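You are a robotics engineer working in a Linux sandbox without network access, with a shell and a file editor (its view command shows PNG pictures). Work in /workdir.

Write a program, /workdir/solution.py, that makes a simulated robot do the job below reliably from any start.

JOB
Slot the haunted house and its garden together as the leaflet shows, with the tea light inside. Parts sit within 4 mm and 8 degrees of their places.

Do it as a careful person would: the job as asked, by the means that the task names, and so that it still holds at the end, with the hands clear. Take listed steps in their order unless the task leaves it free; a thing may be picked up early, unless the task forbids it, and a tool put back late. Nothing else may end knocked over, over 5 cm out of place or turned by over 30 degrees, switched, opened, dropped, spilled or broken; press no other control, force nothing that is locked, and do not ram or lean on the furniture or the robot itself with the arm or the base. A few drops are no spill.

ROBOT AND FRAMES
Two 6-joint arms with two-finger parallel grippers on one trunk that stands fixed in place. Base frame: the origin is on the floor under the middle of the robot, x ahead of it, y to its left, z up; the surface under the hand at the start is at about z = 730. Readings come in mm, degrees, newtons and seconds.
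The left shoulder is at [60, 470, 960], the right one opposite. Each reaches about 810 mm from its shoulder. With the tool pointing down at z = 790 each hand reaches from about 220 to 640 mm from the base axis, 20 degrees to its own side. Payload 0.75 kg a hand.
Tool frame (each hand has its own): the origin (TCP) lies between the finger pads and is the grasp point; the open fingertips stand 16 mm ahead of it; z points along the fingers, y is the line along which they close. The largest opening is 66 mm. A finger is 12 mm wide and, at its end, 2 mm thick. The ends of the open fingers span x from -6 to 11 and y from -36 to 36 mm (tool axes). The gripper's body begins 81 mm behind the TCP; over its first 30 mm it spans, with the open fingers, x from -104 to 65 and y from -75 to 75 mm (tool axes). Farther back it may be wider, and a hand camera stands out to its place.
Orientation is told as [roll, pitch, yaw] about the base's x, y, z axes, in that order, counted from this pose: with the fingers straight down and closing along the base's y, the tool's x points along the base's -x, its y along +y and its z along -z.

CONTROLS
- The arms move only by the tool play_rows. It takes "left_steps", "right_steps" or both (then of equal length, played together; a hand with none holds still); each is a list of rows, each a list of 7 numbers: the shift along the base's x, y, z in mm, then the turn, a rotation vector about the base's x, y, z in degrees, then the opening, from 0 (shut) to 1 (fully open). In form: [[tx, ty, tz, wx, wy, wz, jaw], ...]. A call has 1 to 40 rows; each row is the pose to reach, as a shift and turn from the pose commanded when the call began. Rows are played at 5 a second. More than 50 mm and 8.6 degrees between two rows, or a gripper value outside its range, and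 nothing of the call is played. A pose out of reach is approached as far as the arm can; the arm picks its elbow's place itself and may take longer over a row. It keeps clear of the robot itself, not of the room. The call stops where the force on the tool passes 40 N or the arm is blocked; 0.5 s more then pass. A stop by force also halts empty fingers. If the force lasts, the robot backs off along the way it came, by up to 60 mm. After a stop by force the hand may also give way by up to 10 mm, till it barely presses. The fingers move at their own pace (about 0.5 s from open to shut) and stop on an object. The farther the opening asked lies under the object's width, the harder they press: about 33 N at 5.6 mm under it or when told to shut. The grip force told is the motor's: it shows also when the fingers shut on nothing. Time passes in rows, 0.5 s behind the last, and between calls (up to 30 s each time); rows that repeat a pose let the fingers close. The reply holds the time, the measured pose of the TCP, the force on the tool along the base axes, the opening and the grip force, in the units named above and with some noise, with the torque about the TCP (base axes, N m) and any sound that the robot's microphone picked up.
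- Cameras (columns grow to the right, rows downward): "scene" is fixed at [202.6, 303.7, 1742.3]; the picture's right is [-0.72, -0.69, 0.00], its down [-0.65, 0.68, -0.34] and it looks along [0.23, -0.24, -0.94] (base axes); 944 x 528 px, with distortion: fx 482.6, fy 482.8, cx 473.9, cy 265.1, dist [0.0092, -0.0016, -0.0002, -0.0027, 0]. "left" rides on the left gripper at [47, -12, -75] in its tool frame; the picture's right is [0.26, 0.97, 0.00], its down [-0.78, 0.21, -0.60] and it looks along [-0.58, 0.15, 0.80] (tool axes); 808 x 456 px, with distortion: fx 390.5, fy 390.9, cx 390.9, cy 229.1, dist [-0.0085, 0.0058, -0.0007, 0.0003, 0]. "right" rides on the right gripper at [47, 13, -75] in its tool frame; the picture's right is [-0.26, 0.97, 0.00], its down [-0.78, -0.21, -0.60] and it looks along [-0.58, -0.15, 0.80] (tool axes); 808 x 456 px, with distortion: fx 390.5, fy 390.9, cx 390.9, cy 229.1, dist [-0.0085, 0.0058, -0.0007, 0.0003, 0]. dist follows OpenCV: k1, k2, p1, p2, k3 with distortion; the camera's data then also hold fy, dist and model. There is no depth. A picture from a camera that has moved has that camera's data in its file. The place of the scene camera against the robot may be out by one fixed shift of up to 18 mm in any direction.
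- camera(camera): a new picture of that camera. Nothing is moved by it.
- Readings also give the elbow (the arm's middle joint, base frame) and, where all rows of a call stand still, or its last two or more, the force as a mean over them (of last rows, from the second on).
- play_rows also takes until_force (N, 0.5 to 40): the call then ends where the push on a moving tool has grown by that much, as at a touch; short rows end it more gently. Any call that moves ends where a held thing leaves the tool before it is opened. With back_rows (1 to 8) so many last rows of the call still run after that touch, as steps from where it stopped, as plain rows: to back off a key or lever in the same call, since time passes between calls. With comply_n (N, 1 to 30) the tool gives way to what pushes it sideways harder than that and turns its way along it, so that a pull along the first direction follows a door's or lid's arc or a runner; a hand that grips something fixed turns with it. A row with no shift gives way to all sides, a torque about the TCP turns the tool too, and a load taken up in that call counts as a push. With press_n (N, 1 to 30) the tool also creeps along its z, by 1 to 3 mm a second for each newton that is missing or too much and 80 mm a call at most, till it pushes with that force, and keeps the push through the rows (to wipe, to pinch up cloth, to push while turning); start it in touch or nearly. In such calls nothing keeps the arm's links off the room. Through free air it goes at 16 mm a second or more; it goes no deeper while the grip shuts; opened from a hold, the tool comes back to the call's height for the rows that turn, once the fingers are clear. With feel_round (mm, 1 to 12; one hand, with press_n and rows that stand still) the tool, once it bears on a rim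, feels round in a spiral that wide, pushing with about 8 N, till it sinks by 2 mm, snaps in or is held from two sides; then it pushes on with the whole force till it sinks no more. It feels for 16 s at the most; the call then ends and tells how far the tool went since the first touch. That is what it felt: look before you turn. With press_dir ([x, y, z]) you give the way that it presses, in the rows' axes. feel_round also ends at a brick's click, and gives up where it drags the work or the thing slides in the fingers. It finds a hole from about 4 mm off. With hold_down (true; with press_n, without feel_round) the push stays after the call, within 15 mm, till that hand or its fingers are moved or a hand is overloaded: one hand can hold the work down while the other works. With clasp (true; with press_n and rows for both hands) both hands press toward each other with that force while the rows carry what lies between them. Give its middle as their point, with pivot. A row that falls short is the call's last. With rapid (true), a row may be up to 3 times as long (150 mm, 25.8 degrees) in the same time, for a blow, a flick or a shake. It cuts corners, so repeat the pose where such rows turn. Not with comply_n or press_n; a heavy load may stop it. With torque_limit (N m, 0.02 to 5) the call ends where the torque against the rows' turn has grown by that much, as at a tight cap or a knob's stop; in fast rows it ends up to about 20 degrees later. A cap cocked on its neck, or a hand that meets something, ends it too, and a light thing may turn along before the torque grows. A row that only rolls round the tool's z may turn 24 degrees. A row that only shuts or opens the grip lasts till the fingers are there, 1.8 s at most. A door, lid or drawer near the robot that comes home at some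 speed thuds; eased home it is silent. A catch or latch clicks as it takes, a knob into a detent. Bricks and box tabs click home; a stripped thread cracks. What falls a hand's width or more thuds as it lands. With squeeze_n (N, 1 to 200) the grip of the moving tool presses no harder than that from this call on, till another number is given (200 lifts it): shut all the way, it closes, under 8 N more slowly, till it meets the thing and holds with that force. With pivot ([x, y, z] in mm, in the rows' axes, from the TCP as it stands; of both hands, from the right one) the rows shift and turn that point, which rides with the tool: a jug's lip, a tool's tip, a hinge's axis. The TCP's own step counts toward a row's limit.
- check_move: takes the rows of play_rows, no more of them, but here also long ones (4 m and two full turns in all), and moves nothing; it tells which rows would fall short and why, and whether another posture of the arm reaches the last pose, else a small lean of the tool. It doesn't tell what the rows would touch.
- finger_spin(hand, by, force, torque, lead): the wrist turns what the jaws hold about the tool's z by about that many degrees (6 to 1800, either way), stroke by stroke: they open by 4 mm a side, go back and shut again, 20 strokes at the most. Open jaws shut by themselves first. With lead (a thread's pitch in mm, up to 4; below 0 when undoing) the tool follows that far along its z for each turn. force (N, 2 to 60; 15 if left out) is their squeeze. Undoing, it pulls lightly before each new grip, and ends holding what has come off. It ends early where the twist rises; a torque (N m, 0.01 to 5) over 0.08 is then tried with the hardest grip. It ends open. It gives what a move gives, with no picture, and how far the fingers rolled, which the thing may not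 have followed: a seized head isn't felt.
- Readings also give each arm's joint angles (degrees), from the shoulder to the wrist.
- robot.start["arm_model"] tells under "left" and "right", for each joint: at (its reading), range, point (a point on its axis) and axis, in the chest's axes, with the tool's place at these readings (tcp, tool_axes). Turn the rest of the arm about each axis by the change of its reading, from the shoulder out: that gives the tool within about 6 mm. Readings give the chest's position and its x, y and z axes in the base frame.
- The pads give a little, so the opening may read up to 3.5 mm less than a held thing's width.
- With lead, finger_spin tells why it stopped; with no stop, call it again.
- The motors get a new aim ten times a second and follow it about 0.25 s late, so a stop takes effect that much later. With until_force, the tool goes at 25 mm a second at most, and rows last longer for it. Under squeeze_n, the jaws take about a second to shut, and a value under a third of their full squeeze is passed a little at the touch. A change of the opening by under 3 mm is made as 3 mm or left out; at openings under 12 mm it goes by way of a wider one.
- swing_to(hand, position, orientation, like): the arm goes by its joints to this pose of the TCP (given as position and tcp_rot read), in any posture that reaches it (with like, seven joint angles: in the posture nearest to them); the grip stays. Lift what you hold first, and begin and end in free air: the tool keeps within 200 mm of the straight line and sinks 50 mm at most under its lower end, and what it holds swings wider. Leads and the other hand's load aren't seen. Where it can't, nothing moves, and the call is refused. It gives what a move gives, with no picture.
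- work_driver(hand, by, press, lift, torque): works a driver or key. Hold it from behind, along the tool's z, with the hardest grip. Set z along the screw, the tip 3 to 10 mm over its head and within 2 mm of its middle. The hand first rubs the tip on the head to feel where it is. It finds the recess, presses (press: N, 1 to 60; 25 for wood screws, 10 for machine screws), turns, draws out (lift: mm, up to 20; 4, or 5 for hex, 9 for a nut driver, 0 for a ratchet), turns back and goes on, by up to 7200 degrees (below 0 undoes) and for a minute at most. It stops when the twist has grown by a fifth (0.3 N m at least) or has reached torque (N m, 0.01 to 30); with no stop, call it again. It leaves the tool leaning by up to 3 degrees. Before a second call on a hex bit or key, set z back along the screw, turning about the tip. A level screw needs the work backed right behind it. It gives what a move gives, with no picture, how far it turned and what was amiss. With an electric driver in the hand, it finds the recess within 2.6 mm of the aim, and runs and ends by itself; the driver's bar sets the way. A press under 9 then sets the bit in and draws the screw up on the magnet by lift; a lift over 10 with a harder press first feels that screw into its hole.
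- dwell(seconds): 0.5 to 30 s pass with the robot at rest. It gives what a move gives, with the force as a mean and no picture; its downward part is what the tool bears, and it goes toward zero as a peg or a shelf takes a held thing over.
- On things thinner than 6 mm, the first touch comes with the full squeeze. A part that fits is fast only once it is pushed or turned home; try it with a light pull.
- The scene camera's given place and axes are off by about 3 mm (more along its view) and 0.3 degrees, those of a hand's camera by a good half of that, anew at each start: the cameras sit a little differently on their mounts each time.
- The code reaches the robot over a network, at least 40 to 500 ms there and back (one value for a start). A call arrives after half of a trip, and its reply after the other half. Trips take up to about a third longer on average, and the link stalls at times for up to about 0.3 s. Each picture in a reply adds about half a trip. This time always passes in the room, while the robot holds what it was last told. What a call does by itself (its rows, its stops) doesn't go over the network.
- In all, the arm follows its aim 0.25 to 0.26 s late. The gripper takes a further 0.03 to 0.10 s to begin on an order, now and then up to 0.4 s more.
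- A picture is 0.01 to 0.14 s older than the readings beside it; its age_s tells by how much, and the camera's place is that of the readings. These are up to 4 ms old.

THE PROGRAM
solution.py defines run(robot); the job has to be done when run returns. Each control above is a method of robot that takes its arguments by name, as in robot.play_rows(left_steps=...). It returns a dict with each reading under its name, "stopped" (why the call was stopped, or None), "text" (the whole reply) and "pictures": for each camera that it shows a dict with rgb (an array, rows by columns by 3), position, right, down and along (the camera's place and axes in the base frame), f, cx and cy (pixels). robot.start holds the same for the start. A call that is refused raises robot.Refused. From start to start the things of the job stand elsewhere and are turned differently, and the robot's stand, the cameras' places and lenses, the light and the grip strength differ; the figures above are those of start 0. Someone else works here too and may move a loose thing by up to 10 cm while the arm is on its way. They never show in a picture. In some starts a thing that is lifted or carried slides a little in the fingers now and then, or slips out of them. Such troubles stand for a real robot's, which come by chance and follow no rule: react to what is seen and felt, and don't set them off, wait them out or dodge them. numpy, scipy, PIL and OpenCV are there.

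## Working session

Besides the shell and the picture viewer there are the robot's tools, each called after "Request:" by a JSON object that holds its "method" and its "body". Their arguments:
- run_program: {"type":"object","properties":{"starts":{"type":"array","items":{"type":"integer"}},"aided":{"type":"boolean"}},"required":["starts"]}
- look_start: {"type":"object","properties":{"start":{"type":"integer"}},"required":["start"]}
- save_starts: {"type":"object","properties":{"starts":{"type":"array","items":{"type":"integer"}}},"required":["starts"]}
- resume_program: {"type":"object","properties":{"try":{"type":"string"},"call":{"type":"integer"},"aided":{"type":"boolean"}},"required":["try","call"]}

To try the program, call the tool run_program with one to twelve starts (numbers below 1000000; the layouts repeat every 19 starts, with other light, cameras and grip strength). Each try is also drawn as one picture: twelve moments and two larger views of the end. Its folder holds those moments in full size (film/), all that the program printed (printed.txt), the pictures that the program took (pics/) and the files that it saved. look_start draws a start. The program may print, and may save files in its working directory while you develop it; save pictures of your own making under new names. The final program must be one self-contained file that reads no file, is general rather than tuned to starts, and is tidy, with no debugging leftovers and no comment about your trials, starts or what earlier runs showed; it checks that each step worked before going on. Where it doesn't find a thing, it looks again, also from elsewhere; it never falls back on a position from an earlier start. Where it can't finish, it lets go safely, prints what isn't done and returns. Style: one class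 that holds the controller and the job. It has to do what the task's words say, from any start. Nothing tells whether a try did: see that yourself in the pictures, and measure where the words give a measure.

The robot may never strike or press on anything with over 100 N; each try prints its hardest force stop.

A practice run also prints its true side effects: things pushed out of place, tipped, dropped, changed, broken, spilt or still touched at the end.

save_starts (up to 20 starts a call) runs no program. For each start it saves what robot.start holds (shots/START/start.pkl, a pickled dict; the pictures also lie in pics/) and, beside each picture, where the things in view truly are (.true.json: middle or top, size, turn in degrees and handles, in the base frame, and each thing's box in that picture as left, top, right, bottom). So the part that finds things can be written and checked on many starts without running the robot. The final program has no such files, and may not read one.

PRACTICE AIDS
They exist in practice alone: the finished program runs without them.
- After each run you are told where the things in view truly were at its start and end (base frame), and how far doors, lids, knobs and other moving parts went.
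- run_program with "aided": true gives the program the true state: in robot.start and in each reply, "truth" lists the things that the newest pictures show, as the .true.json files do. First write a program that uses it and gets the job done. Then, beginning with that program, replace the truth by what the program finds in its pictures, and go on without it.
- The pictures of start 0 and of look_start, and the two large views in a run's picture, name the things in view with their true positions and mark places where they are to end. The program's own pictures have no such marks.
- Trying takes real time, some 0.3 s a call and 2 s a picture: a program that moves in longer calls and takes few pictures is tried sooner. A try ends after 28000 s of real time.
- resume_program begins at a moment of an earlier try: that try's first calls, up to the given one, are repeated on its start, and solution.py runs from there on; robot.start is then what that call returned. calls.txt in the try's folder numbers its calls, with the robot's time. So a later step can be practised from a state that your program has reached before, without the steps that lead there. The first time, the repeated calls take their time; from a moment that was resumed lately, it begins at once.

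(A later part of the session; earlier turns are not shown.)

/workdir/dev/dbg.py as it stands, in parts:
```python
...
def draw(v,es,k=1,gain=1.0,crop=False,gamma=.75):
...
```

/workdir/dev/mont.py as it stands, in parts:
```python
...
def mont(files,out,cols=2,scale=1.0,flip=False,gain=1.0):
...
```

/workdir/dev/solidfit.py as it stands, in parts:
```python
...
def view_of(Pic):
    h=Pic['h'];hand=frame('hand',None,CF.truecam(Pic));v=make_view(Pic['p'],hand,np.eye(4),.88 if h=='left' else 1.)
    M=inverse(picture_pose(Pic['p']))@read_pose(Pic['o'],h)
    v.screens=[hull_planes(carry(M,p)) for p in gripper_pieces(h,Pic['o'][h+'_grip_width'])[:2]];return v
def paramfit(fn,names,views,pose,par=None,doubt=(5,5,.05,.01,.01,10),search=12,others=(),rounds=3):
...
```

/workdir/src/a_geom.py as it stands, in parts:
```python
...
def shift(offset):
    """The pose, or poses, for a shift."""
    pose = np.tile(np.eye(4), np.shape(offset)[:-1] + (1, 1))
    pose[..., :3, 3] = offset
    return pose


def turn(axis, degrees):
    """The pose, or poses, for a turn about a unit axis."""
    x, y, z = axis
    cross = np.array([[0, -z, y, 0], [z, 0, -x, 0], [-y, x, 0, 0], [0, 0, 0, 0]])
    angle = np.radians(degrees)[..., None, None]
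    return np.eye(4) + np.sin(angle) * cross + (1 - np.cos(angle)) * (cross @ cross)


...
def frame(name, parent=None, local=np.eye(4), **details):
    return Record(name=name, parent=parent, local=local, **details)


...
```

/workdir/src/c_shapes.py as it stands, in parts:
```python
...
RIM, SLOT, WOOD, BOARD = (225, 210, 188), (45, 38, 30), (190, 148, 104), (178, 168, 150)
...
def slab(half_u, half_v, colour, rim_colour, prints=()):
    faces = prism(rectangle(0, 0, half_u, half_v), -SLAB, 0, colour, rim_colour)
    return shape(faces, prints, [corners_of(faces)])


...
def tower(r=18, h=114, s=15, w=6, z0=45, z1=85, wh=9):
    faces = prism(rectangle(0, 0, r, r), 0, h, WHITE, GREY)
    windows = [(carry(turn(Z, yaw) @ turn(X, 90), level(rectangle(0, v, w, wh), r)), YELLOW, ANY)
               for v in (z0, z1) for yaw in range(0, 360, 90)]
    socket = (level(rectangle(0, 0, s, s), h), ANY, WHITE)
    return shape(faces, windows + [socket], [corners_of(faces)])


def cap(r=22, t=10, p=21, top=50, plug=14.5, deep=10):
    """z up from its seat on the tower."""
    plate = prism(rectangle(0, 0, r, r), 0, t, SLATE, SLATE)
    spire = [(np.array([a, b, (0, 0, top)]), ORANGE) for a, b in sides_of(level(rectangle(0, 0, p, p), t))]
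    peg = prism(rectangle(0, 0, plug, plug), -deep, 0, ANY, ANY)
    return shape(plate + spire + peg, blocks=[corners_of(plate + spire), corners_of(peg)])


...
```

```bash
cd /workdir && cat dev/solidfit.py dev/cardfit.py dev/dbg.py dev/build.py dev/ctl.py
```

```text
import sys,pickle,time; sys.path.insert(0,'/workdir/dev')
import cardfit as CF,inspect
from job import *;from dbg import draw;from mont import mont
def view_of(Pic):
    h=Pic['h'];hand=frame('hand',None,CF.truecam(Pic));v=make_view(Pic['p'],hand,np.eye(4),.88 if h=='left' else 1.)
    M=inverse(picture_pose(Pic['p']))@read_pose(Pic['o'],h)
    v.screens=[hull_planes(carry(M,p)) for p in gripper_pieces(h,Pic['o'][h+'_grip_width'])[:2]];return v
def paramfit(fn,names,views,pose,par=None,doubt=(5,5,.05,.01,.01,10),search=12,others=(),rounds=3):
    par={**{k:v.default for k,v in inspect.signature(fn).parameters.items()},**(par or {})};t=frame('t',None,pose,shape=fn(**par))
    cam0=[v.parent.local for v in views]
    for it in range(rounds):
        for v,c in zip(views,cam0): v.parent.local=c
        free=[(t,doubt)]+[(v.parent,[.4]*3+[.1]*3) for v in views]
        r=fit(views,[t],[t,*others],free,search=search if it==0 else 0,reaches=(8,6,5,4) if it<rounds-1 else (4,3,2))
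        nodes=[f for f,_ in free];D=[]
        for n in names:
            s2=fn(**{**par,n:par[n]+.011});D.append((s2.points-t.shape.points)/.011 if s2.points.shape==t.shape.points.shape else 0*t.shape.points)
        A=[];b=[];w=[];tree=cKDTree(t.shape.points)
        for e in r.edges:
            S=edge_equations(e,nodes);i=tree.query(e.points)[1];A.append(np.c_[S,np.array([(S[:,:3]*d[i]).sum(1) for d in D]).T]);b.append(e.miss);w.append(e.matched*e.weight)
        A,b,w=np.vstack(A),np.concatenate(b),np.concatenate(w);pr=np.r_[np.concatenate([d for _,d in free]),[3]*len(names)]**-2.;x=np.zeros(A.shape[1])
        for sc in(4,2,1,.7,.5):
            ww=w/(1+((b-A@x)/sc)**2);H=A.T@(A*ww[:,None])+np.diag(pr);x=np.linalg.solve(H,A.T@(ww*b))
        for n,d in zip(names,x[-len(names):]): par[n]+=d
        t.local=t.local@moved(x[:6]);t.shape=fn(**par)
    for v,c in zip(views,cam0): v.parent.local=c
    r=fit(views,[t],[t,*others],free,reaches=(3,2));sd=np.sqrt(np.diag(inverse(H)))[-len(names):]
    print(fn.__name__,{n:f'{par[n]:.2f}({s:.2f})' for n,s in zip(names,sd)},step_of(t.local),agreement(r,t))
    return [draw(v,r.edges,2.5,crop=True) for v in views]
if __name__=='__main__':
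    L=pickle.load(open('runs/009_start3/log.pkl','rb'))['pics'];V=[view_of(p) for p in L]
    from util import tri
    def T(*obs):
        o=[]
        for i,(x,y) in obs:
            C=world(V[i]);o.append((dict(L[i]['p'],position=C[:3,3],right=C[:3,0],down=C[:3,1],along=C[:3,2]),(x-500*(i%4)+150,y-400*(i//4))))
        return tri(o)
    print('cap apex',T((7,(1658,604)),(10,(1234,1108)),(11,(1818,1003))),'tower',T((7,(1830,684)),(8,(260,1161))),T((7,(1830,684)),(11,(1678,1149))))
    for i,c in((7,(1668,598)),(7,(1690,564)),(7,(1633,579)),(7,(1649,635)),(7,(1705,620))): print(CF.onplane(dict(L[i]['p'],position=world(V[i])[:3,3],right=world(V[i])[:3,0],down=world(V[i])[:3,1],along=world(V[i])[:3,2]),(c[0]-1350,c[1]-400),758))
    for c in((1844,595),(1877,648),(1830,684),(1793,635)): print(CF.onplane(dict(L[i]['p'],position=world(V[i])[:3,3],right=world(V[i])[:3,0],down=world(V[i])[:3,1],along=world(V[i])[:3,2]),(c[0]-1350,c[1]-400),844))
    ims=paramfit(roof,['e','ez','rz','L','cu','cv','top','su','sv'],V[:5],shift((354,316,739))@turn(Z,103))
    ims+=paramfit(tea_light,['r','h'],V[5:7],shift((316,29,739)))
    mont(ims,'pics/g.png',4,.8)
import sys,pickle; sys.path.insert(0,'/workdir/dev')
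from meas import *;from mont import mont
np.set_printoptions(suppress=True,precision=2,linewidth=200)
def P(run,tag): return [p for p in pickle.load(open(f'/workdir/runs/{run}/log.pkl','rb'))['pics'] if p['tag']==tag][0]
def mirror(h): return list(h)+[(-a,b) for a,b in h[::-1] if a!=0]
def box(u0,u1,v0,v1): return [(u0,v0),(u1,v0),(u1,v1),(u0,v1)]
def segs(polys): return [((*a,0),(*b,0)) for o in polys for a,b in zip(o,list(o[1:])+[o[0]])]
def cardfit(views,fn,par,rngs=(4,3,2,1.5),prior=.3):
    names=list(par);x=np.array([par[n] for n in names],float);x0=x.copy();poses=[np.r_[v[1],v[2]] for v in views]
    for rng in rngs:
        S=np.array(segs(fn(**dict(zip(names,x)))),float);D=[]
        for (p,_,_),ps in zip(views,poses):
            X,n,m,I,_=edges(p,ps[:3],ps[3:],S,rng,step=1.);t=np.linalg.norm(X-S[I,0],axis=1)/np.linalg.norm(S[I,1]-S[I,0],axis=1)
            k=~fingermask(p)[m[:,1].astype(int),m[:,0].astype(int)] if p.get('mask',True) else np.ones(len(m),bool);D.append((I[k],t[k],n[k],m[k]))
        def f(z):
            S=np.array(segs(fn(**dict(zip(names,z[:len(x)])))),float);r=[(z[:len(x)]-x0)*prior]
            for k,((p,_,_),(I,t,n,m)) in enumerate(zip(views,D)):
                ps=z[len(x)+6*k:][:6];r.append(((proj(p,ps[:3],ps[3:],S[I,0]+(S[I,1]-S[I,0])*t[:,None])-m)*n).sum(1))
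            return np.concatenate(r)
        r=least_squares(f,np.r_[x,np.concatenate(poses)],loss='cauchy',f_scale=.4,x_scale=[1]*len(x)+[.01,.01,.01,1,1,1]*len(views),max_nfev=30);x=r.x[:len(x)];poses=list(r.x[len(x):].reshape(-1,6))
    print({n:round(float(v),2) for n,v in zip(names,x)},np.median(np.abs(r.fun)))
    return dict(zip(names,x)),poses
def show(p,ps,ur,vr,k,polys=(),step=5):
    im=rectify(p,ps[:3],ps[3:],(0,0,0),(1,0,0),(0,1,0),ur,vr,k);im=grid(im,ur,vr,k,step,.25)
    for o in polys: cv2.polylines(im,[np.round(np.array([((a-ur[0])*k,(vr[1]-b)*k) for a,b in o])*8).astype(int)],True,(0,255,255),1,cv2.LINE_AA,3)
    return im[...,::-1]
def start(run,tag,X,uv):
    p=P(run,tag)['p'];return (p,*pnp(p,[(*a,0) for a in X],uv))
import fric
from eng0 import moved,inverse,from_axes,shift,turn,carry
CAL3={'left':[0.4,-0.21,-0.7,-0.93,-0.7,-1.16,0.03,0.3,-0.48,0.58,-0.93,1.08,-0.81,-0.01,-0.14,0.01],'right':[0.43,-1.58,0.6,-1.02,-1.2,-2.37,0.17,-0.02,-0.68,0.64,-0.84,1.09,1.23,-0.14,0.1,-0.01]}
def truecam(Pic):
    p=Pic['p'];h=Pic['h'];x=np.array(CAL3[h]);C=from_axes(p['right'],p['down'],p['along'],p['position'])
    M=np.eye(4);M[:3,:3]=CAMR[h];M[:3,3]=CAMP[h];T=C@inverse(M);q=ik(h,T[:3,3],T[:3,:3],Pic['o'][h+'_joint angles'][5]<0)
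    d=x[:6].copy();d[1:5]+=x[6:10]*fric.grav(h,q)[1:5];a,R,_,_=fk(h,q+np.insert(d,2,0));T=shift(*a);T[:3,:3]=R
    return T@moved(x[10:])@M
def rel(Pic,W):
    M=inverse(truecam(Pic))@W;return Pic['p'],cv2.Rodrigues(M[:3,:3])[0].ravel(),M[:3,3]
import cv2,numpy as np
import job as J
np.set_printoptions(suppress=True,precision=2,linewidth=200)
def draw(v,es,k=1,gain=1.0,crop=False,gamma=.75):
    im=cv2.resize((255*np.clip(v.rgb*gain/255,0,1)**gamma).astype(np.uint8),None,fx=k,fy=k,interpolation=cv2.INTER_CUBIC)[...,::-1].copy();A=[]
    for e in es:
        if e.view is not v: continue
        uv=J.pixels(v,J.carry(J.world(e.thing),e.points));ok=e.matched&(np.abs(e.miss)<1.1) if hasattr(e,'miss') else np.ones(len(uv),bool);A.append(uv)
        for p,o in zip(uv,ok): cv2.circle(im,tuple(np.round(((p+.5)*k-.5)*8).astype(int)),6 if k>1 else 4,(0,255,0) if o else (0,0,255),-1,cv2.LINE_AA,3)
    if crop and A:
        A=np.vstack(A);lo=np.maximum(A.min(0)-15,0)*k;hi=(A.max(0)+15)*k;im=im[int(lo[1]):int(hi[1]),int(lo[0]):int(hi[0])]
    return im
import glob,sys
def source(): return ''.join(open(f).read() for f in sorted(glob.glob('/workdir/src/[a-z]_*.py')))
if __name__=='__main__':
    open(sys.argv[1] if len(sys.argv)>1 else '/workdir/dev/job.py','w').write(source().rstrip()+'\n')
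import numpy as np,time
np.set_printoptions(suppress=True,precision=2,linewidth=200)
from kin import *
class C:
    def __init__(s,robot):
        s.r=robot; s.last=robot.start
        s.cmd={h:[np.array(robot.start[h+'_position'],float),rpy(robot.start[h+'_tcp_rot'])] for h in('left','right')}
        s.jaw={'left':1,'right':1}; s.verbose=True; s.recs=[]; s.pics=[]
    def log(s,h,o):
        s.recs.append(dict(h=h,cp=s.cmd[h][0].copy(),cR=s.cmd[h][1].copy(),o={k:v for k,v in o.items() if k not in('pictures',)}))
    def pic(s,h,tag=''):
        p=s.r.camera(camera=h)['pictures'][h]; s.pics.append(dict(h=h,tag=tag,p=p,o={k:v for k,v in s.last.items() if k not in('pictures',)},n=len(s.recs))); return p
    def save(s):
        import pickle; pickle.dump(dict(recs=s.recs,pics=s.pics,start=s.r.start),open('log.pkl','wb'))
    def goq(s,h,q,**k):
        p,R,_,_=fk(h,q); return s.go(h,p,R,**k)
    def joints_to(s,h,p,R,jaw=None):
        q0=ik(h,*s.cmd[h]);q1=ik(h,p,R);assert q1 is not None and abs(q1[6])<175,(p,q1)
        p0,Rc=s.cmd[h];jaw=s.jaw[h] if jaw is None else jaw;s.jaw[h]=jaw
        n=int(max(np.abs(q1-q0)[[0,1,3]].max()/2.5,np.abs(q1-q0)[4:].sum()/7))+1
        Q=[q0+(q1-q0)*i/n for i in range(1,n+1)]+[q1]
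        for k in range(0,len(Q),40):
            p0,Rc=s.cmd[h];rows=[]
            for q in Q[k:k+40]:
                a,b,_,_=fk(h,q);rows.append([float(v) for v in(*(a-p0),*Rot.from_matrix(b@Rc.T).as_rotvec(degrees=True),jaw)])
            o=s.r.play_rows(**{h+'_steps':rows});s.cmd[h]=[a,b];s.last=o
        s.log(h,o);print('jt',h,q1.round(1),o[h+'_joint angles'],o['stopped'],[k+':'+str(v) for k,v in o.items() if 'reach' in k]);return o
    def go(s,h,p,R=None,jaw=None,step=30,rot=6,hold=0,**k):
        p0,Rc=s.cmd[h]; R=Rc if R is None else R; jaw=s.jaw[h] if jaw is None else jaw; s.jaw[h]=jaw
        d=np.array(p,float)-p0; w=Rot.from_matrix(R@Rc.T).as_rotvec(degrees=True)
        n=int(max(np.linalg.norm(d)/step,np.linalg.norm(w)/rot))+1
        rows=[[*(d*i/n),*(w*i/n),jaw] for i in range(1,n+1)]
        rows=[[float(v) for v in r] for r in rows]; rows+=[rows[-1]]*hold
        t=time.time()
        o=s.r.play_rows(**{h+'_steps':rows},**k); s.cmd[h]=[np.array(p,float),R]; s.last=o
        s.log(h,o)
        if s.verbose: print('go',h,np.round(p,1),torpy(R).round(1),'->',o[h+'_position'],o[h+'_tcp_rot'],'F',o[h+'_force'],'w',o[h+'_grip_width'],o[h+'_grasp_force'],o['stopped'],o['clock'],round(time.time()-t,2),[k+':'+str(v) for k,v in o.items() if 'reach' in k or 'sound' in k or 'hear' in k])
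        return o
def view_pose(h,target,dirn,dist,ok=lambda p,R:True,px=(390,280),maxang=35,seed=0):
    rng=np.random.default_rng(seed);best=None
    v=np.array([(px[0]-390.9)/390.5,(px[1]-229.1)/390.9,1]);v/=np.linalg.norm(v);vt=CAMR[h]@v
    for i in range(6000):
        R=rpy([rng.uniform(-50,50),rng.uniform(-80,20),rng.uniform(-60,60)])
        d=R@vt;ang=np.degrees(np.arccos(d@dirn))
        if ang>maxang: continue
        p=target-d*dist-R@CAMP[h];q=ik(h,p,R)
        if q is None or q[3]<28 or abs(q[1])>68 or q[5]>120 or not ok(p,R): continue
        if best is None or ang<best[0]: best=(ang,p,R)
    return best

def look_pose(h,target,dist,lean,roll,px=(390,260)):
    """tool leaning outward by lean, rolled about its z, so that target shows at px"""
    d=np.array(target)-SH[h];az=np.degrees(np.arctan2(d[1],d[0]))
    R=Rz(az)@Ry(-lean)@R0@Rz(roll)
    v=np.array([(px[0]-390.9)/390.5,(px[1]-229.1)/390.9,1]);v/=np.linalg.norm(v)
    return np.array(target)-R@CAMR[h]@v*dist-R@CAMP[h],R

def swing(s,h,p,R,like=None):
    k={} if like is None else dict(like=[float(v) for v in like])
    o=s.r.swing_to(hand=h,position=[float(v) for v in p],orientation=[float(v) for v in torpy(R)],**k);s.cmd[h]=[np.array(p,float),R];s.last=o;s.log(h,o)
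    print('swing',h,o[h+'_joint angles'],o['stopped']);return o
C.swing=swing

def qpath(s,h,qs,jaw=None):
    jaw=s.jaw[h] if jaw is None else jaw;s.jaw[h]=jaw;Q=[]
    for q0,q1 in zip(qs,qs[1:]):
        n=int(max(np.abs(q1-q0)[[0,1,3]].max()/2.5,np.abs(q1-q0)[1:].sum()/7.5))+1
        Q+=[q0+(q1-q0)*i/n for i in range(1,n+1)]
    Q+=[Q[-1]]
    for k in range(0,len(Q),40):
        p0,Rc=s.cmd[h];rows=[]
        for q in Q[k:k+40]:
            a,b,_,_=fk(h,q);rows.append([float(v) for v in(*(a-p0),*Rot.from_matrix(b@Rc.T).as_rotvec(degrees=True),jaw)])
        o=s.r.play_rows(**{h+'_steps':rows});s.cmd[h]=[a,b];s.last=o
    s.log(h,o);print('qp',h,Q[-1].round(1),o[h+'_joint angles'],o['stopped'],[k+':'+str(v) for k,v in o.items() if 'reach' in k]);return o
C.qpath=qpath
```

```bash
cd /workdir && sed -i 's/T=shift(\*a)/T=shift(a)/' dev/cardfit.py && sed -i 's/^from eng0 import moved,inverse,from_axes,shift,turn,carry/from job import moved,inverse,from_axes,shift,turn,carry/' dev/cardfit.py && python3 dev/build.py && time python3 dev/solidfit.py
```

```text
cap apex [ 350.99 -341.54  811.16] tower [ 353.68 -436.04  870.56] [ 342.21 -443.28  864.68]
[[ 352.87 -339.64  758.  ]]
[[ 381.97 -347.75  758.  ]]
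[[ 358.36 -311.    758.  ]]
[[ 321.93 -334.21  758.  ]]
[[ 345.59 -370.88  758.  ]]
[[ 388.58 -439.98  844.  ]]
[[ 366.87 -467.2   844.  ]]
[[ 340.02 -448.85  844.  ]]
[[ 359.54 -420.48  844.  ]]
roof {'e': '54.13(0.08)', 'ez': '2.68(0.24)', 'rz': '64.35(0.23)', 'L': '47.66(0.07)', 'cu': '9.99(0.06)', 'cv': '10.00(0.06)', 'top': '84.54(0.18)', 'su': '5.95(0.18)', 'sv': '1.74(0.08)'} [355.83 316.1  739.04  -0.03  -0.01 102.61] (1294, 0.9678384442782348)
tea_light {'r': '18.04(0.06)', 'h': '16.64(0.53)'} [316.38  28.01 739.02   0.     0.    -0.83] (117, 0.9285714285714286)
real	0m2.590s
user	0m2.763s
sys	0m0.309s
```

View /workdir/pics/g.png

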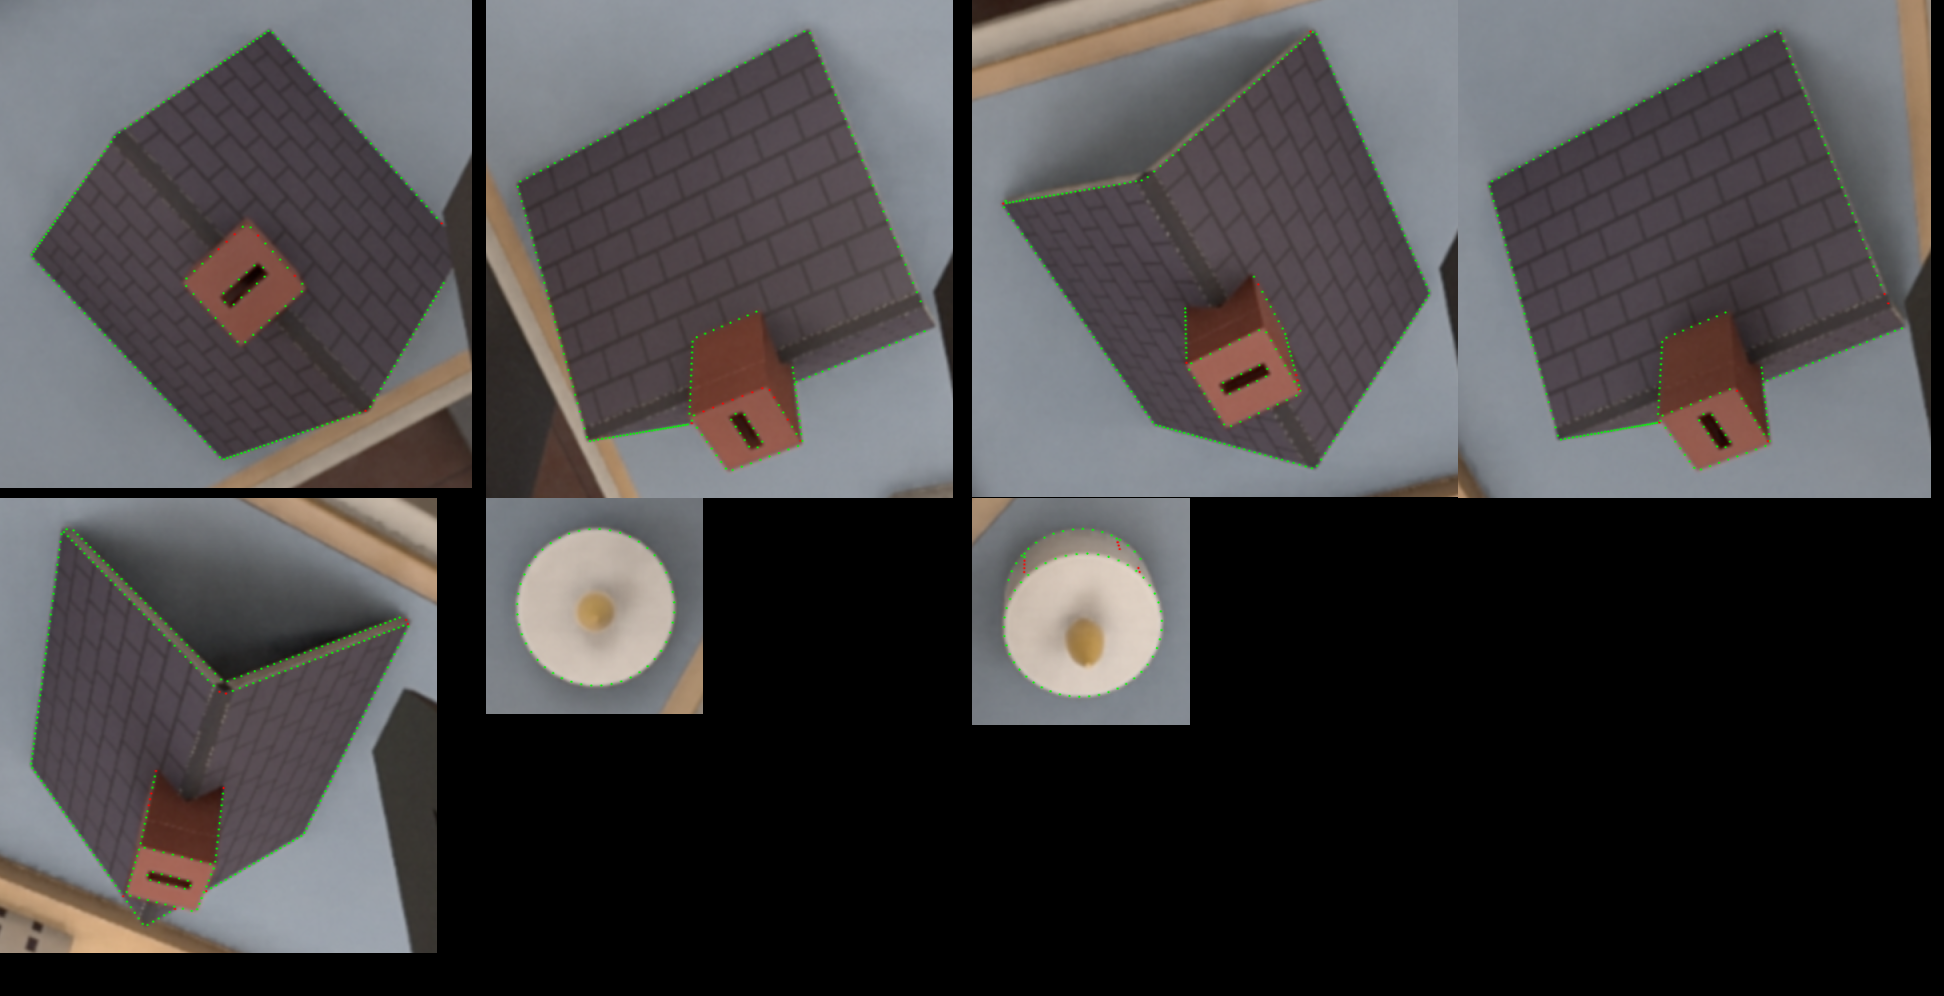

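```bash
cd /workdir && cat > dev/sf2.py <<'E'
from solidfit import *
L=pickle.load(open('runs/009_start3/log.pkl','rb'))['pics'];V=[view_of(p) for p in L]
tw=frame('tw',None,shift((347,-436,730))@turn(Z,51),shape=tower())
ims=paramfit(tower,['r','h','s','w','z0','z1','wh'],V[7:12],tw.local,search=25)
ims+=paramfit(cap,['r','t','p','top'],V[7:12],shift((351,-341.5,749))@turn(Z,32.7),par=dict(top=60),doubt=(5,5,5,.01,.01,10),others=[tw])
mont(ims,'pics/g.png',5,.8)
E
python3 dev/sf2.py; python3 - <<'E'
import json,glob
for s in (5,18):
  for t in json.load(open(glob.glob(f'/workdir/shots/{s}/pics/*scene.true.json')[0])).get('things',[]) if isinstance(json.load(open(glob.glob(f'/workdir/shots/{s}/pics/*scene.true.json')[0])),dict) else json.load(open(glob.glob(f'/workdir/shots/{s}/pics/*scene.true.json')[0])):
    print(s,str(t)[:200])
E
```

```text
tower {'r': '18.00(0.05)', 'h': '116.36(0.35)', 's': '14.97(0.05)', 'w': '4.83(0.10)', 'z0': '48.67(0.66)', 'z1': '90.27(0.44)', 'wh': '8.50(0.24)'} [ 364.   -445.61  730.08   -0.01   -0.05   53.94] (768, 0.5985970381917382)
cap {'r': '22.23(0.11)', 't': '12.78(0.97)', 'p': '20.34(2.01)', 'top': '62.62(0.91)'} [ 352.09 -341.49  749.89    0.      0.     31.91] (168, 0.5618729096989966)
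5 {'name': 'garden base', 'centre': [453.0, -54.0, 745.0], 'size': [300.0, 200.0, 12.0], 'yaw': -90.0, 'tilt': 0, 'foot_top_z': [739.0, 751.0], 'box': [389, 202, 554, 350]}
5 {'name': 'door wall', 'centre': [583.0, 181.0, 804.0], 'size': [108.0, 3.0, 124.0], 'yaw': -90.0, 'tilt': 0, 'foot_top_z': [742.0, 866.0], 'box': [406, 146, 442, 184]}
5 {'name': 'window wall', 'centre': [584.0, 308.0, 804.0], 'size': [108.0, 3.0, 124.0], 'yaw': -90.0, 'tilt': 0, 'foot_top_z': [742.0, 866.0], 'box': [357, 115, 391, 147]}
5 {'name': 'side wall', 'centre': [518.0, 181.0, 772.0], 'size': [94.0, 3.0, 63.0], 'yaw': -90.0, 'tilt': 0, 'foot_top_z': [741.0, 804.0], 'box': [388, 175, 421, 205]}
5 {'name': 'side wall', 'centre': [519.0, 308.0, 772.0], 'size': [94.0, 3.0, 63.0], 'yaw': -90.0, 'tilt': 0, 'foot_top_z': [741.0, 804.0], 'box': [340, 140, 376, 168]}
5 {'name': 'black tree', 'centre': [582.0, -289.0, 797.0], 'size': [76.0, 3.0, 111.0], 'yaw': -90.0, 'tilt': 0, 'foot_top_z': [742.0, 853.0], 'box': [586, 263, 618, 293]}
5 {'name': 'brown tree', 'centre': [583.0, -404.0, 792.0], 'size': [76.0, 3.0, 102.0], 'yaw': -90.0, 'tilt': 1, 'foot_top_z': [741.0, 843.0], 'box': [633, 297, 666, 324]}
5 {'name': 'card ghost', 'centre': [517.0, -289.0, 775.0], 'size': [44.0, 3.0, 67.0], 'yaw': -90.0, 'tilt': 0, 'foot_top_z': [742.0, 809.0], 'box': [572, 300, 592, 317]}
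5 {'name': 'card pumpkin', 'centre': [457.0, -414.0, 767.0], 'size': [46.0, 3.0, 50.0], 'yaw': -90.0, 'tilt': 0, 'foot_top_z': [742.0, 792.0], 'box': [606, 359, 626, 375]}
5 {'name': 'gravestone', 'centre': [457.0, -269.0, 768.0], 'size': [32.0, 3.0, 52.0], 'yaw': -90.0, 'tilt': 0, 'foot_top_z': [742.0, 794.0], 'box': [558, 324, 564, 333]}
5 {'name': 'gravestone', 'centre': [457.0, -339.0, 768.0], 'size': [32.0, 3.0, 52.0], 'yaw': -90.0, 'tilt': 0, 'foot_top_z': [742.0, 794.0], 'box': [578, 338, 593, 352]}
5 {'name': 'fence', 'centre': [458.0, 181.0, 763.0], 'size': [86.0, 3.0, 42.0], 'yaw': -90.0, 'tilt': 0, 'foot_top_z': [742.0, 784.0]}
5 {'name': 'card bat', 'centre': [517.0, -389.0, 763.0], 'size': [58.0, 3.0, 42.0], 'yaw': -90.0, 'tilt': 0, 'foot_top_z': [742.0, 784.0], 'box': [609, 328, 634, 345]}
5 {'name': 'tea light', 'centre': [300.0, 43.0, 756.0], 'size': [36.0, 36.0, 35.0], 'yaw': 77.0, 'tilt': 0, 'foot_top_z': [739.0, 774.0], 'box': [383, 293, 401, 311]}
5 {'name': 'roof', 'centre': [352.0, 289.0, 781.0], 'size': [108.0, 96.0, 84.0], 'yaw': 71.0, 'tilt': 0, 'foot_top_z': [739.0, 823.0], 'box': [289, 199, 350, 253]}
5 {'name': 'tower', 'centre': [396.0, -572.0, 748.0], 'size': [36.0, 36.0, 114.0], 'yaw': -78.0, 'tilt': 90, 'foot_top_z': [730.0, 766.0], 'box': [633, 419, 699, 461]}
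18 {'name': 'garden base', 'centre': [475.0, -109.0, 745.0], 'size': [300.0, 200.0, 12.0], 'yaw': -91.0, 'tilt': 0, 'foot_top_z': [739.0, 751.0], 'box': [399, 187, 534, 305]}
18 {'name': 'door wall', 'centre': [608.0, 125.0, 804.0], 'size': [108.0, 3.0, 124.0], 'yaw': -91.0, 'tilt': 0, 'foot_top_z': [742.0, 866.0], 'box': [321, 273, 363, 316]}
18 {'name': 'window wall', 'centre': [610.0, 252.0, 804.0], 'size': [108.0, 3.0, 124.0], 'yaw': -91.0, 'tilt': 0, 'foot_top_z': [742.0, 866.0], 'box': [275, 318, 322, 361]}
18 {'name': 'side wall', 'centre': [543.0, 126.0, 772.0], 'size': [94.0, 3.0, 63.0], 'yaw': -91.0, 'tilt': 0, 'foot_top_z': [741.0, 804.0], 'box': [344, 293, 382, 333]}
18 {'name': 'side wall', 'centre': [545.0, 253.0, 772.0], 'size': [94.0, 3.0, 63.0], 'yaw': -91.0, 'tilt': 0, 'foot_top_z': [741.0, 804.0], 'box': [299, 339, 341, 379]}
18 {'name': 'black tree', 'centre': [602.0, -345.0, 797.0], 'size': [76.0, 3.0, 111.0], 'yaw': -91.0, 'tilt': 0, 'foot_top_z': [742.0, 853.0], 'box': [471, 124, 493, 161]}
18 {'name': 'brown tree', 'centre': [602.0, -460.0, 792.0], 'size': [76.0, 3.0, 102.0], 'yaw': -91.0, 'tilt': 1, 'foot_top_z': [741.0, 843.0], 'box': [503, 94, 522, 129]}
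18 {'name': 'card ghost', 'centre': [537.0, -344.0, 775.0], 'size': [44.0, 3.0, 67.0], 'yaw': -91.0, 'tilt': 0, 'foot_top_z': [742.0, 809.0], 'box': [497, 155, 510, 176]}
18 {'name': 'gravestone', 'centre': [478.0, -324.0, 768.0], 'size': [32.0, 3.0, 52.0], 'yaw': -91.0, 'tilt': 0, 'foot_top_z': [742.0, 794.0], 'box': [513, 179, 523, 195]}
18 {'name': 'gravestone', 'centre': [477.0, -394.0, 768.0], 'size': [32.0, 3.0, 52.0], 'yaw': -91.0, 'tilt': 0, 'foot_top_z': [742.0, 794.0], 'box': [531, 159, 540, 174]}
18 {'name': 'fence', 'centre': [483.0, 126.0, 763.0], 'size': [86.0, 3.0, 42.0], 'yaw': -91.0, 'tilt': 0, 'foot_top_z': [742.0, 784.0], 'box': [370, 316, 401, 349]}
18 {'name': 'fence', 'centre': [485.0, 253.0, 763.0], 'size': [86.0, 3.0, 42.0], 'yaw': -91.0, 'tilt': 0, 'foot_top_z': [742.0, 784.0], 'box': [326, 362, 360, 397]}
18 {'name': 'card bat', 'centre': [536.0, -444.0, 763.0], 'size': [58.0, 3.0, 42.0], 'yaw': -91.0, 'tilt': 0, 'foot_top_z': [742.0, 784.0], 'box': [521, 129, 537, 147]}
18 {'name': 'tea light', 'centre': [290.0, -285.0, 756.0], 'size': [36.0, 36.0, 35.0], 'yaw': -132.0, 'tilt': 0, 'foot_top_z': [739.0, 774.0], 'box': [563, 240, 580, 258]}
18 {'name': 'roof', 'centre': [395.0, 298.0, 776.0], 'size': [108.0, 96.0, 84.0], 'yaw': 92.0, 'tilt': 5, 'foot_top_z': [730.0, 823.0], 'box': [329, 389, 399, 463]}
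18 {'name': 'tower', 'centre': [346.0, -382.0, 796.0], 'size': [36.0, 36.0, 114.0], 'yaw': -46.0, 'tilt': 0, 'foot_top_z': [739.0, 853.0], 'box': [567, 176, 596, 214]}
```

View /workdir/pics/g.png

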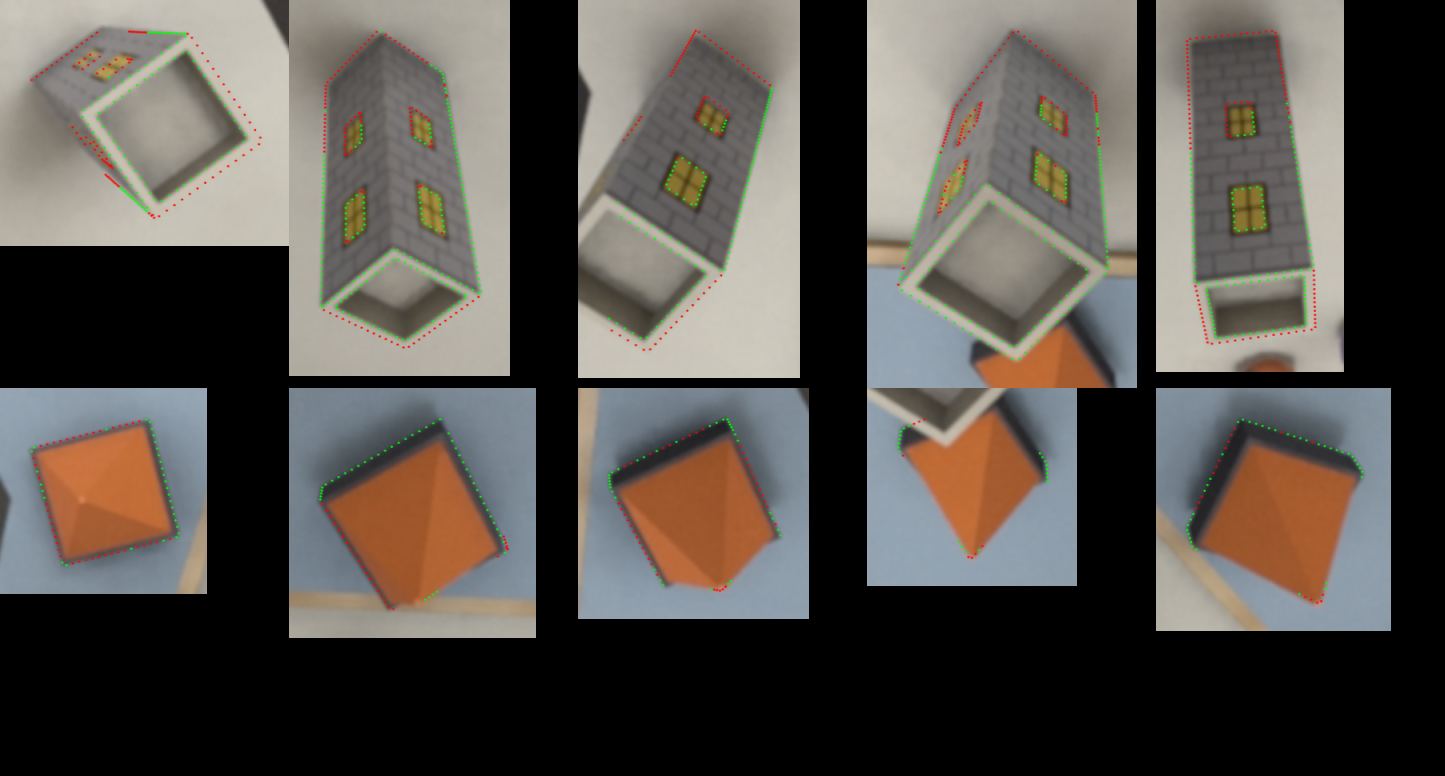

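```bash
cd /workdir && sed -i 's/blocks=\[corners_of(plate + spire), corners_of(peg)\])/blocks=[corners_of(piece) for piece in (plate, spire, peg)])/' src/c_shapes.py && python3 dev/build.py && cat > dev/sf2.py <<'E'
from solidfit import *
L=pickle.load(open('runs/009_start3/log.pkl','rb'))['pics'];V=[view_of(p) for p in L]
tw=frame('tw',None,shift((364,-445.6,732))@turn(Z,54),shape=tower())
ims=paramfit(tower,['r','s','w','z0','z1','wh'],V[7:12],tw.local,par=dict(z0=45,z1=88,w=5.5),doubt=(5,5,5,.5,.5,10),search=5,rounds=5)
ims+=paramfit(cap,['r','t','p','top'],V[7:12],shift((352,-341.5,749))@turn(Z,32),par=dict(top=62,t=12,p=20),doubt=(5,5,5,.5,.5,10),others=[tw],search=3,rounds=5)
mont(ims,'pics/g.png',5,.8)
L=pickle.load(open('runs/007_start3/log.pkl','rb'))['pics'];V=[view_of(p) for p in L]
def rack(a=87,b=112): return slab(a,b,WOOD,WOOD)
mont([draw(V[i],[]) for i in (11,12,13,14,25,26,27,28)],'pics/g2.png',4,.6)
E
python3 dev/sf2.py
```

```text
tower {'r': '17.93(0.05)', 's': '14.90(0.05)', 'w': '4.78(0.10)', 'z0': '45.08(0.50)', 'z1': '87.84(0.22)', 'wh': '8.87(0.20)'} [ 366.15 -445.42  732.73   -0.4    -1.05   54.12] (842, 0.6741393114491593)
cap {'r': '22.22(0.05)', 't': '12.45(0.47)', 'p': '20.25(0.08)', 'top': '63.54(0.66)'} [ 352.42 -341.51  750.25    0.16   -0.82   32.07] (453, 0.6613138686131387)
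```

View /workdir/pics/g.png

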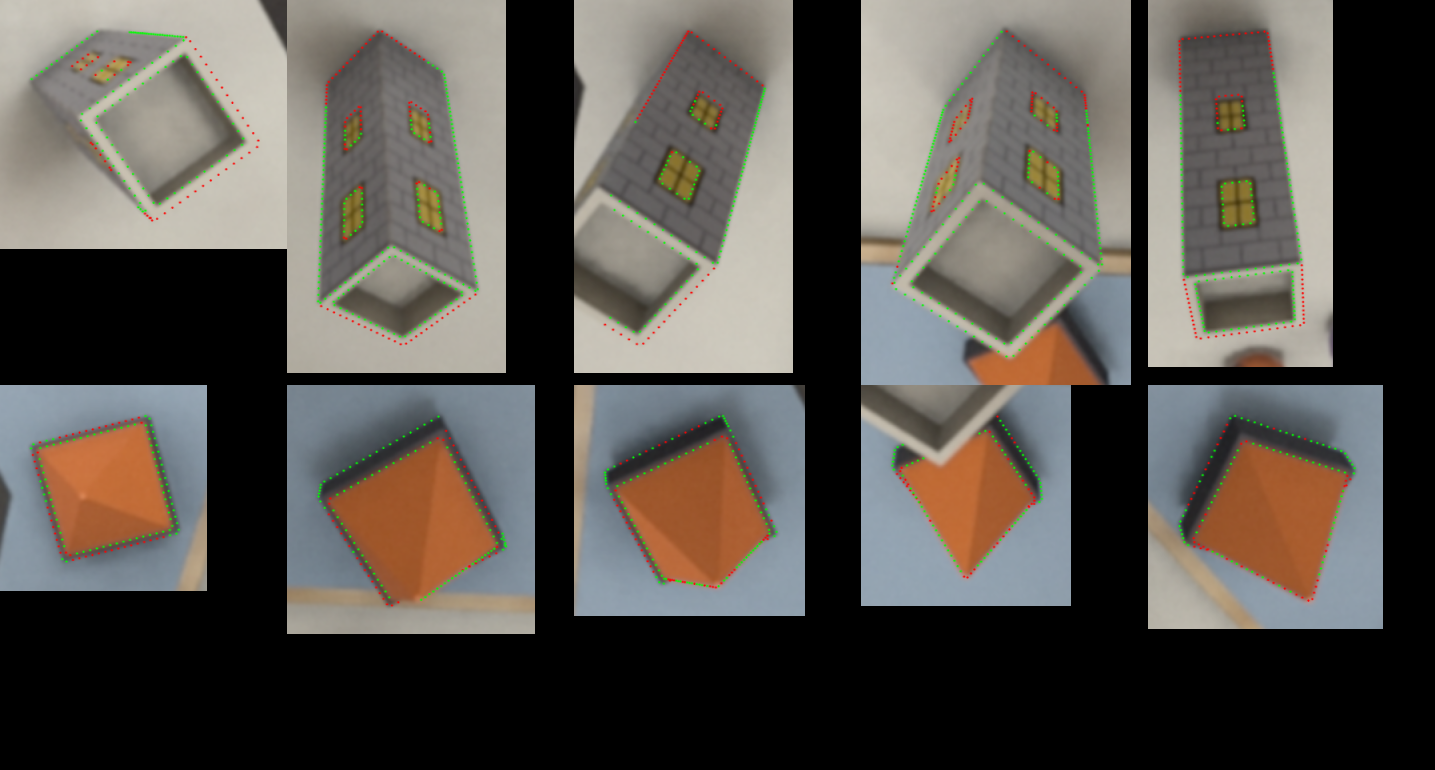

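View /workdir/pics/g2.png

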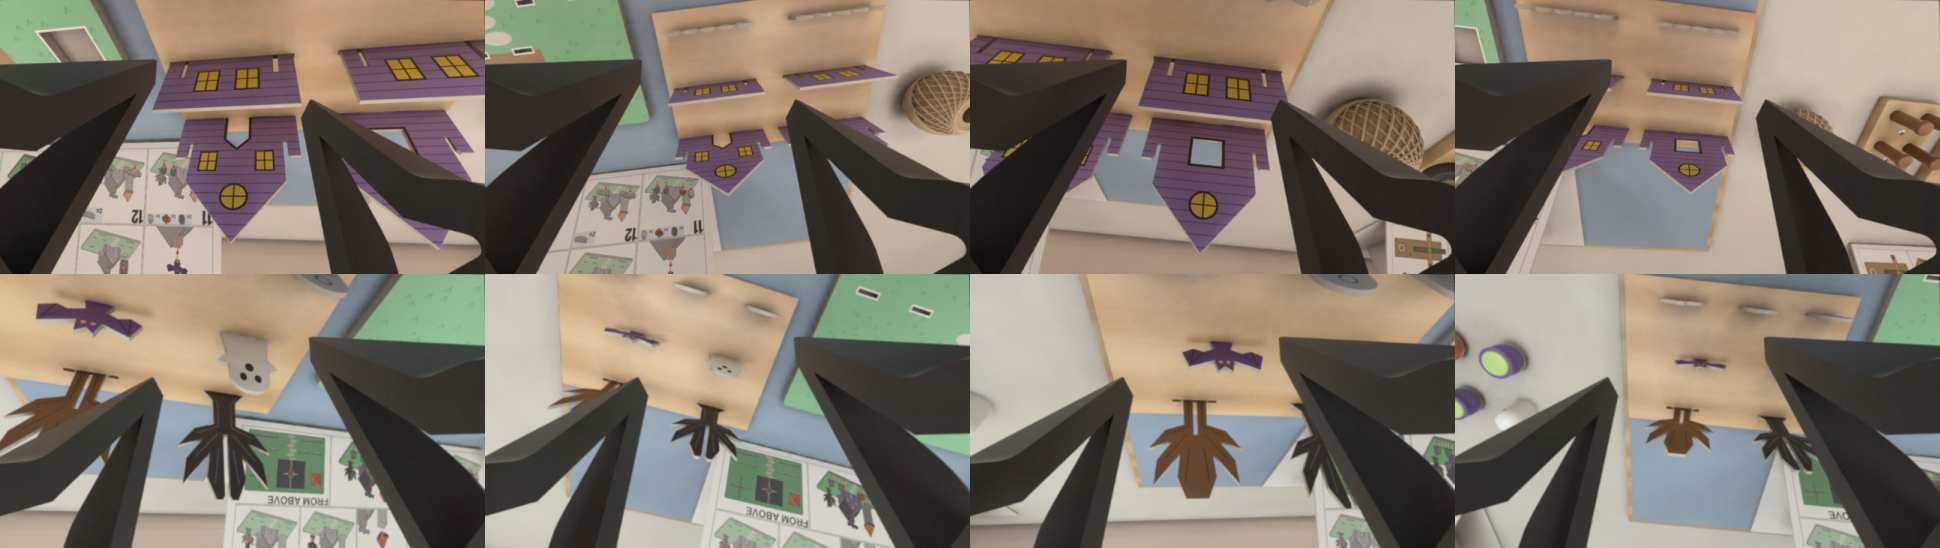

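```bash
cd /workdir
cat > /tmp/m.py <<'E'
import sys; sys.path.insert(0,'/workdir/dev')
import cv2,glob;from mont import mont
ims=[cv2.imread(glob.glob(f'/workdir/shots/{s}/pics/*scene.png')[0])[:, 150:800] for s in (0,2,5,7,8,11,14,16)]
mont(ims,'pics/g.png',4,.72)
E
python3 /tmp/m.py; python3 - <<'E'
import pickle
L=pickle.load(open('/workdir/runs/013_start3/log.pkl','rb'))
print(L['recs'][3]['o'])
E
```

```text
{'stopped': None, 'text': "clock: 9.8\nleft_position: [331.3, 248.0, 1049.3]\nleft_tcp_rot: [0.7, 0.9, -0.1]\nleft_force: [2.6, -2.5, 0.1]\nleft_ft_torque: [-0.09, -0.06, 0.01]\nleft_grip_width: 66.1\nleft_grasp_force: 0.1\nleft_joint angles: [39.3, -0.9, 0.0, 93.2, 0.1, 88.9, 39.2]\nleft_elbow: [102.1, 434.9, 1261.0]\nright_position: [484.5, -170.6, 820.2]\nright_tcp_rot: [1.3, 0.8, 90.2]\nright_force: [-4.2, -3.2, 0.2]\nright_ft_torque: [-0.11, 0.08, 0.04]\nright_grip_width: 30.1\nright_grasp_force: 0.1\nright_joint angles: [35.2, 43.3, 0.0, 69.8, 0.0, 68.5, -55.1]\nright_elbow: [264.0, -326.9, 1137.9]\nright joints allow a turn about the tool's z of: [230.0, -120.0]\nchest position: [-0.2, -0.0, 960.0]\nchest axes: [[1.0, 0.0, 0.0], [0.0, 1.0, 0.0], [0.0, 0.0, 1.0]]", 'clock': 9.8, 'left_position': [331.3, 248.0, 1049.3], 'left_tcp_rot': [0.7, 0.9, -0.1], 'left_force': [2.6, -2.5, 0.1], 'left_ft_torque': [-0.09, -0.06, 0.01], 'left_grip_width': 66.1, 'left_grasp_force': 0.1, 'left_joint angles': [39.3, -0.9, 0.0, 93.2, 0.1, 88.9, 39.2], 'left_elbow': [102.1, 434.9, 1261.0], 'right_position': [484.5, -170.6, 820.2], 'right_tcp_rot': [1.3, 0.8, 90.2], 'right_force': [-4.2, -3.2, 0.2], 'right_ft_torque': [-0.11, 0.08, 0.04], 'right_grip_width': 30.1, 'right_grasp_force': 0.1, 'right_joint angles': [35.2, 43.3, 0.0, 69.8, 0.0, 68.5, -55.1], 'right_elbow': [264.0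, -326.9, 1137.9], "right joints allow a turn about the tool's z of": [230.0, -120.0], 'chest position': [-0.2, -0.0, 960.0], 'chest axes': [[1.0, 0.0, 0.0], [0.0, 1.0, 0.0], [0.0, 0.0, 1.0]]}
```

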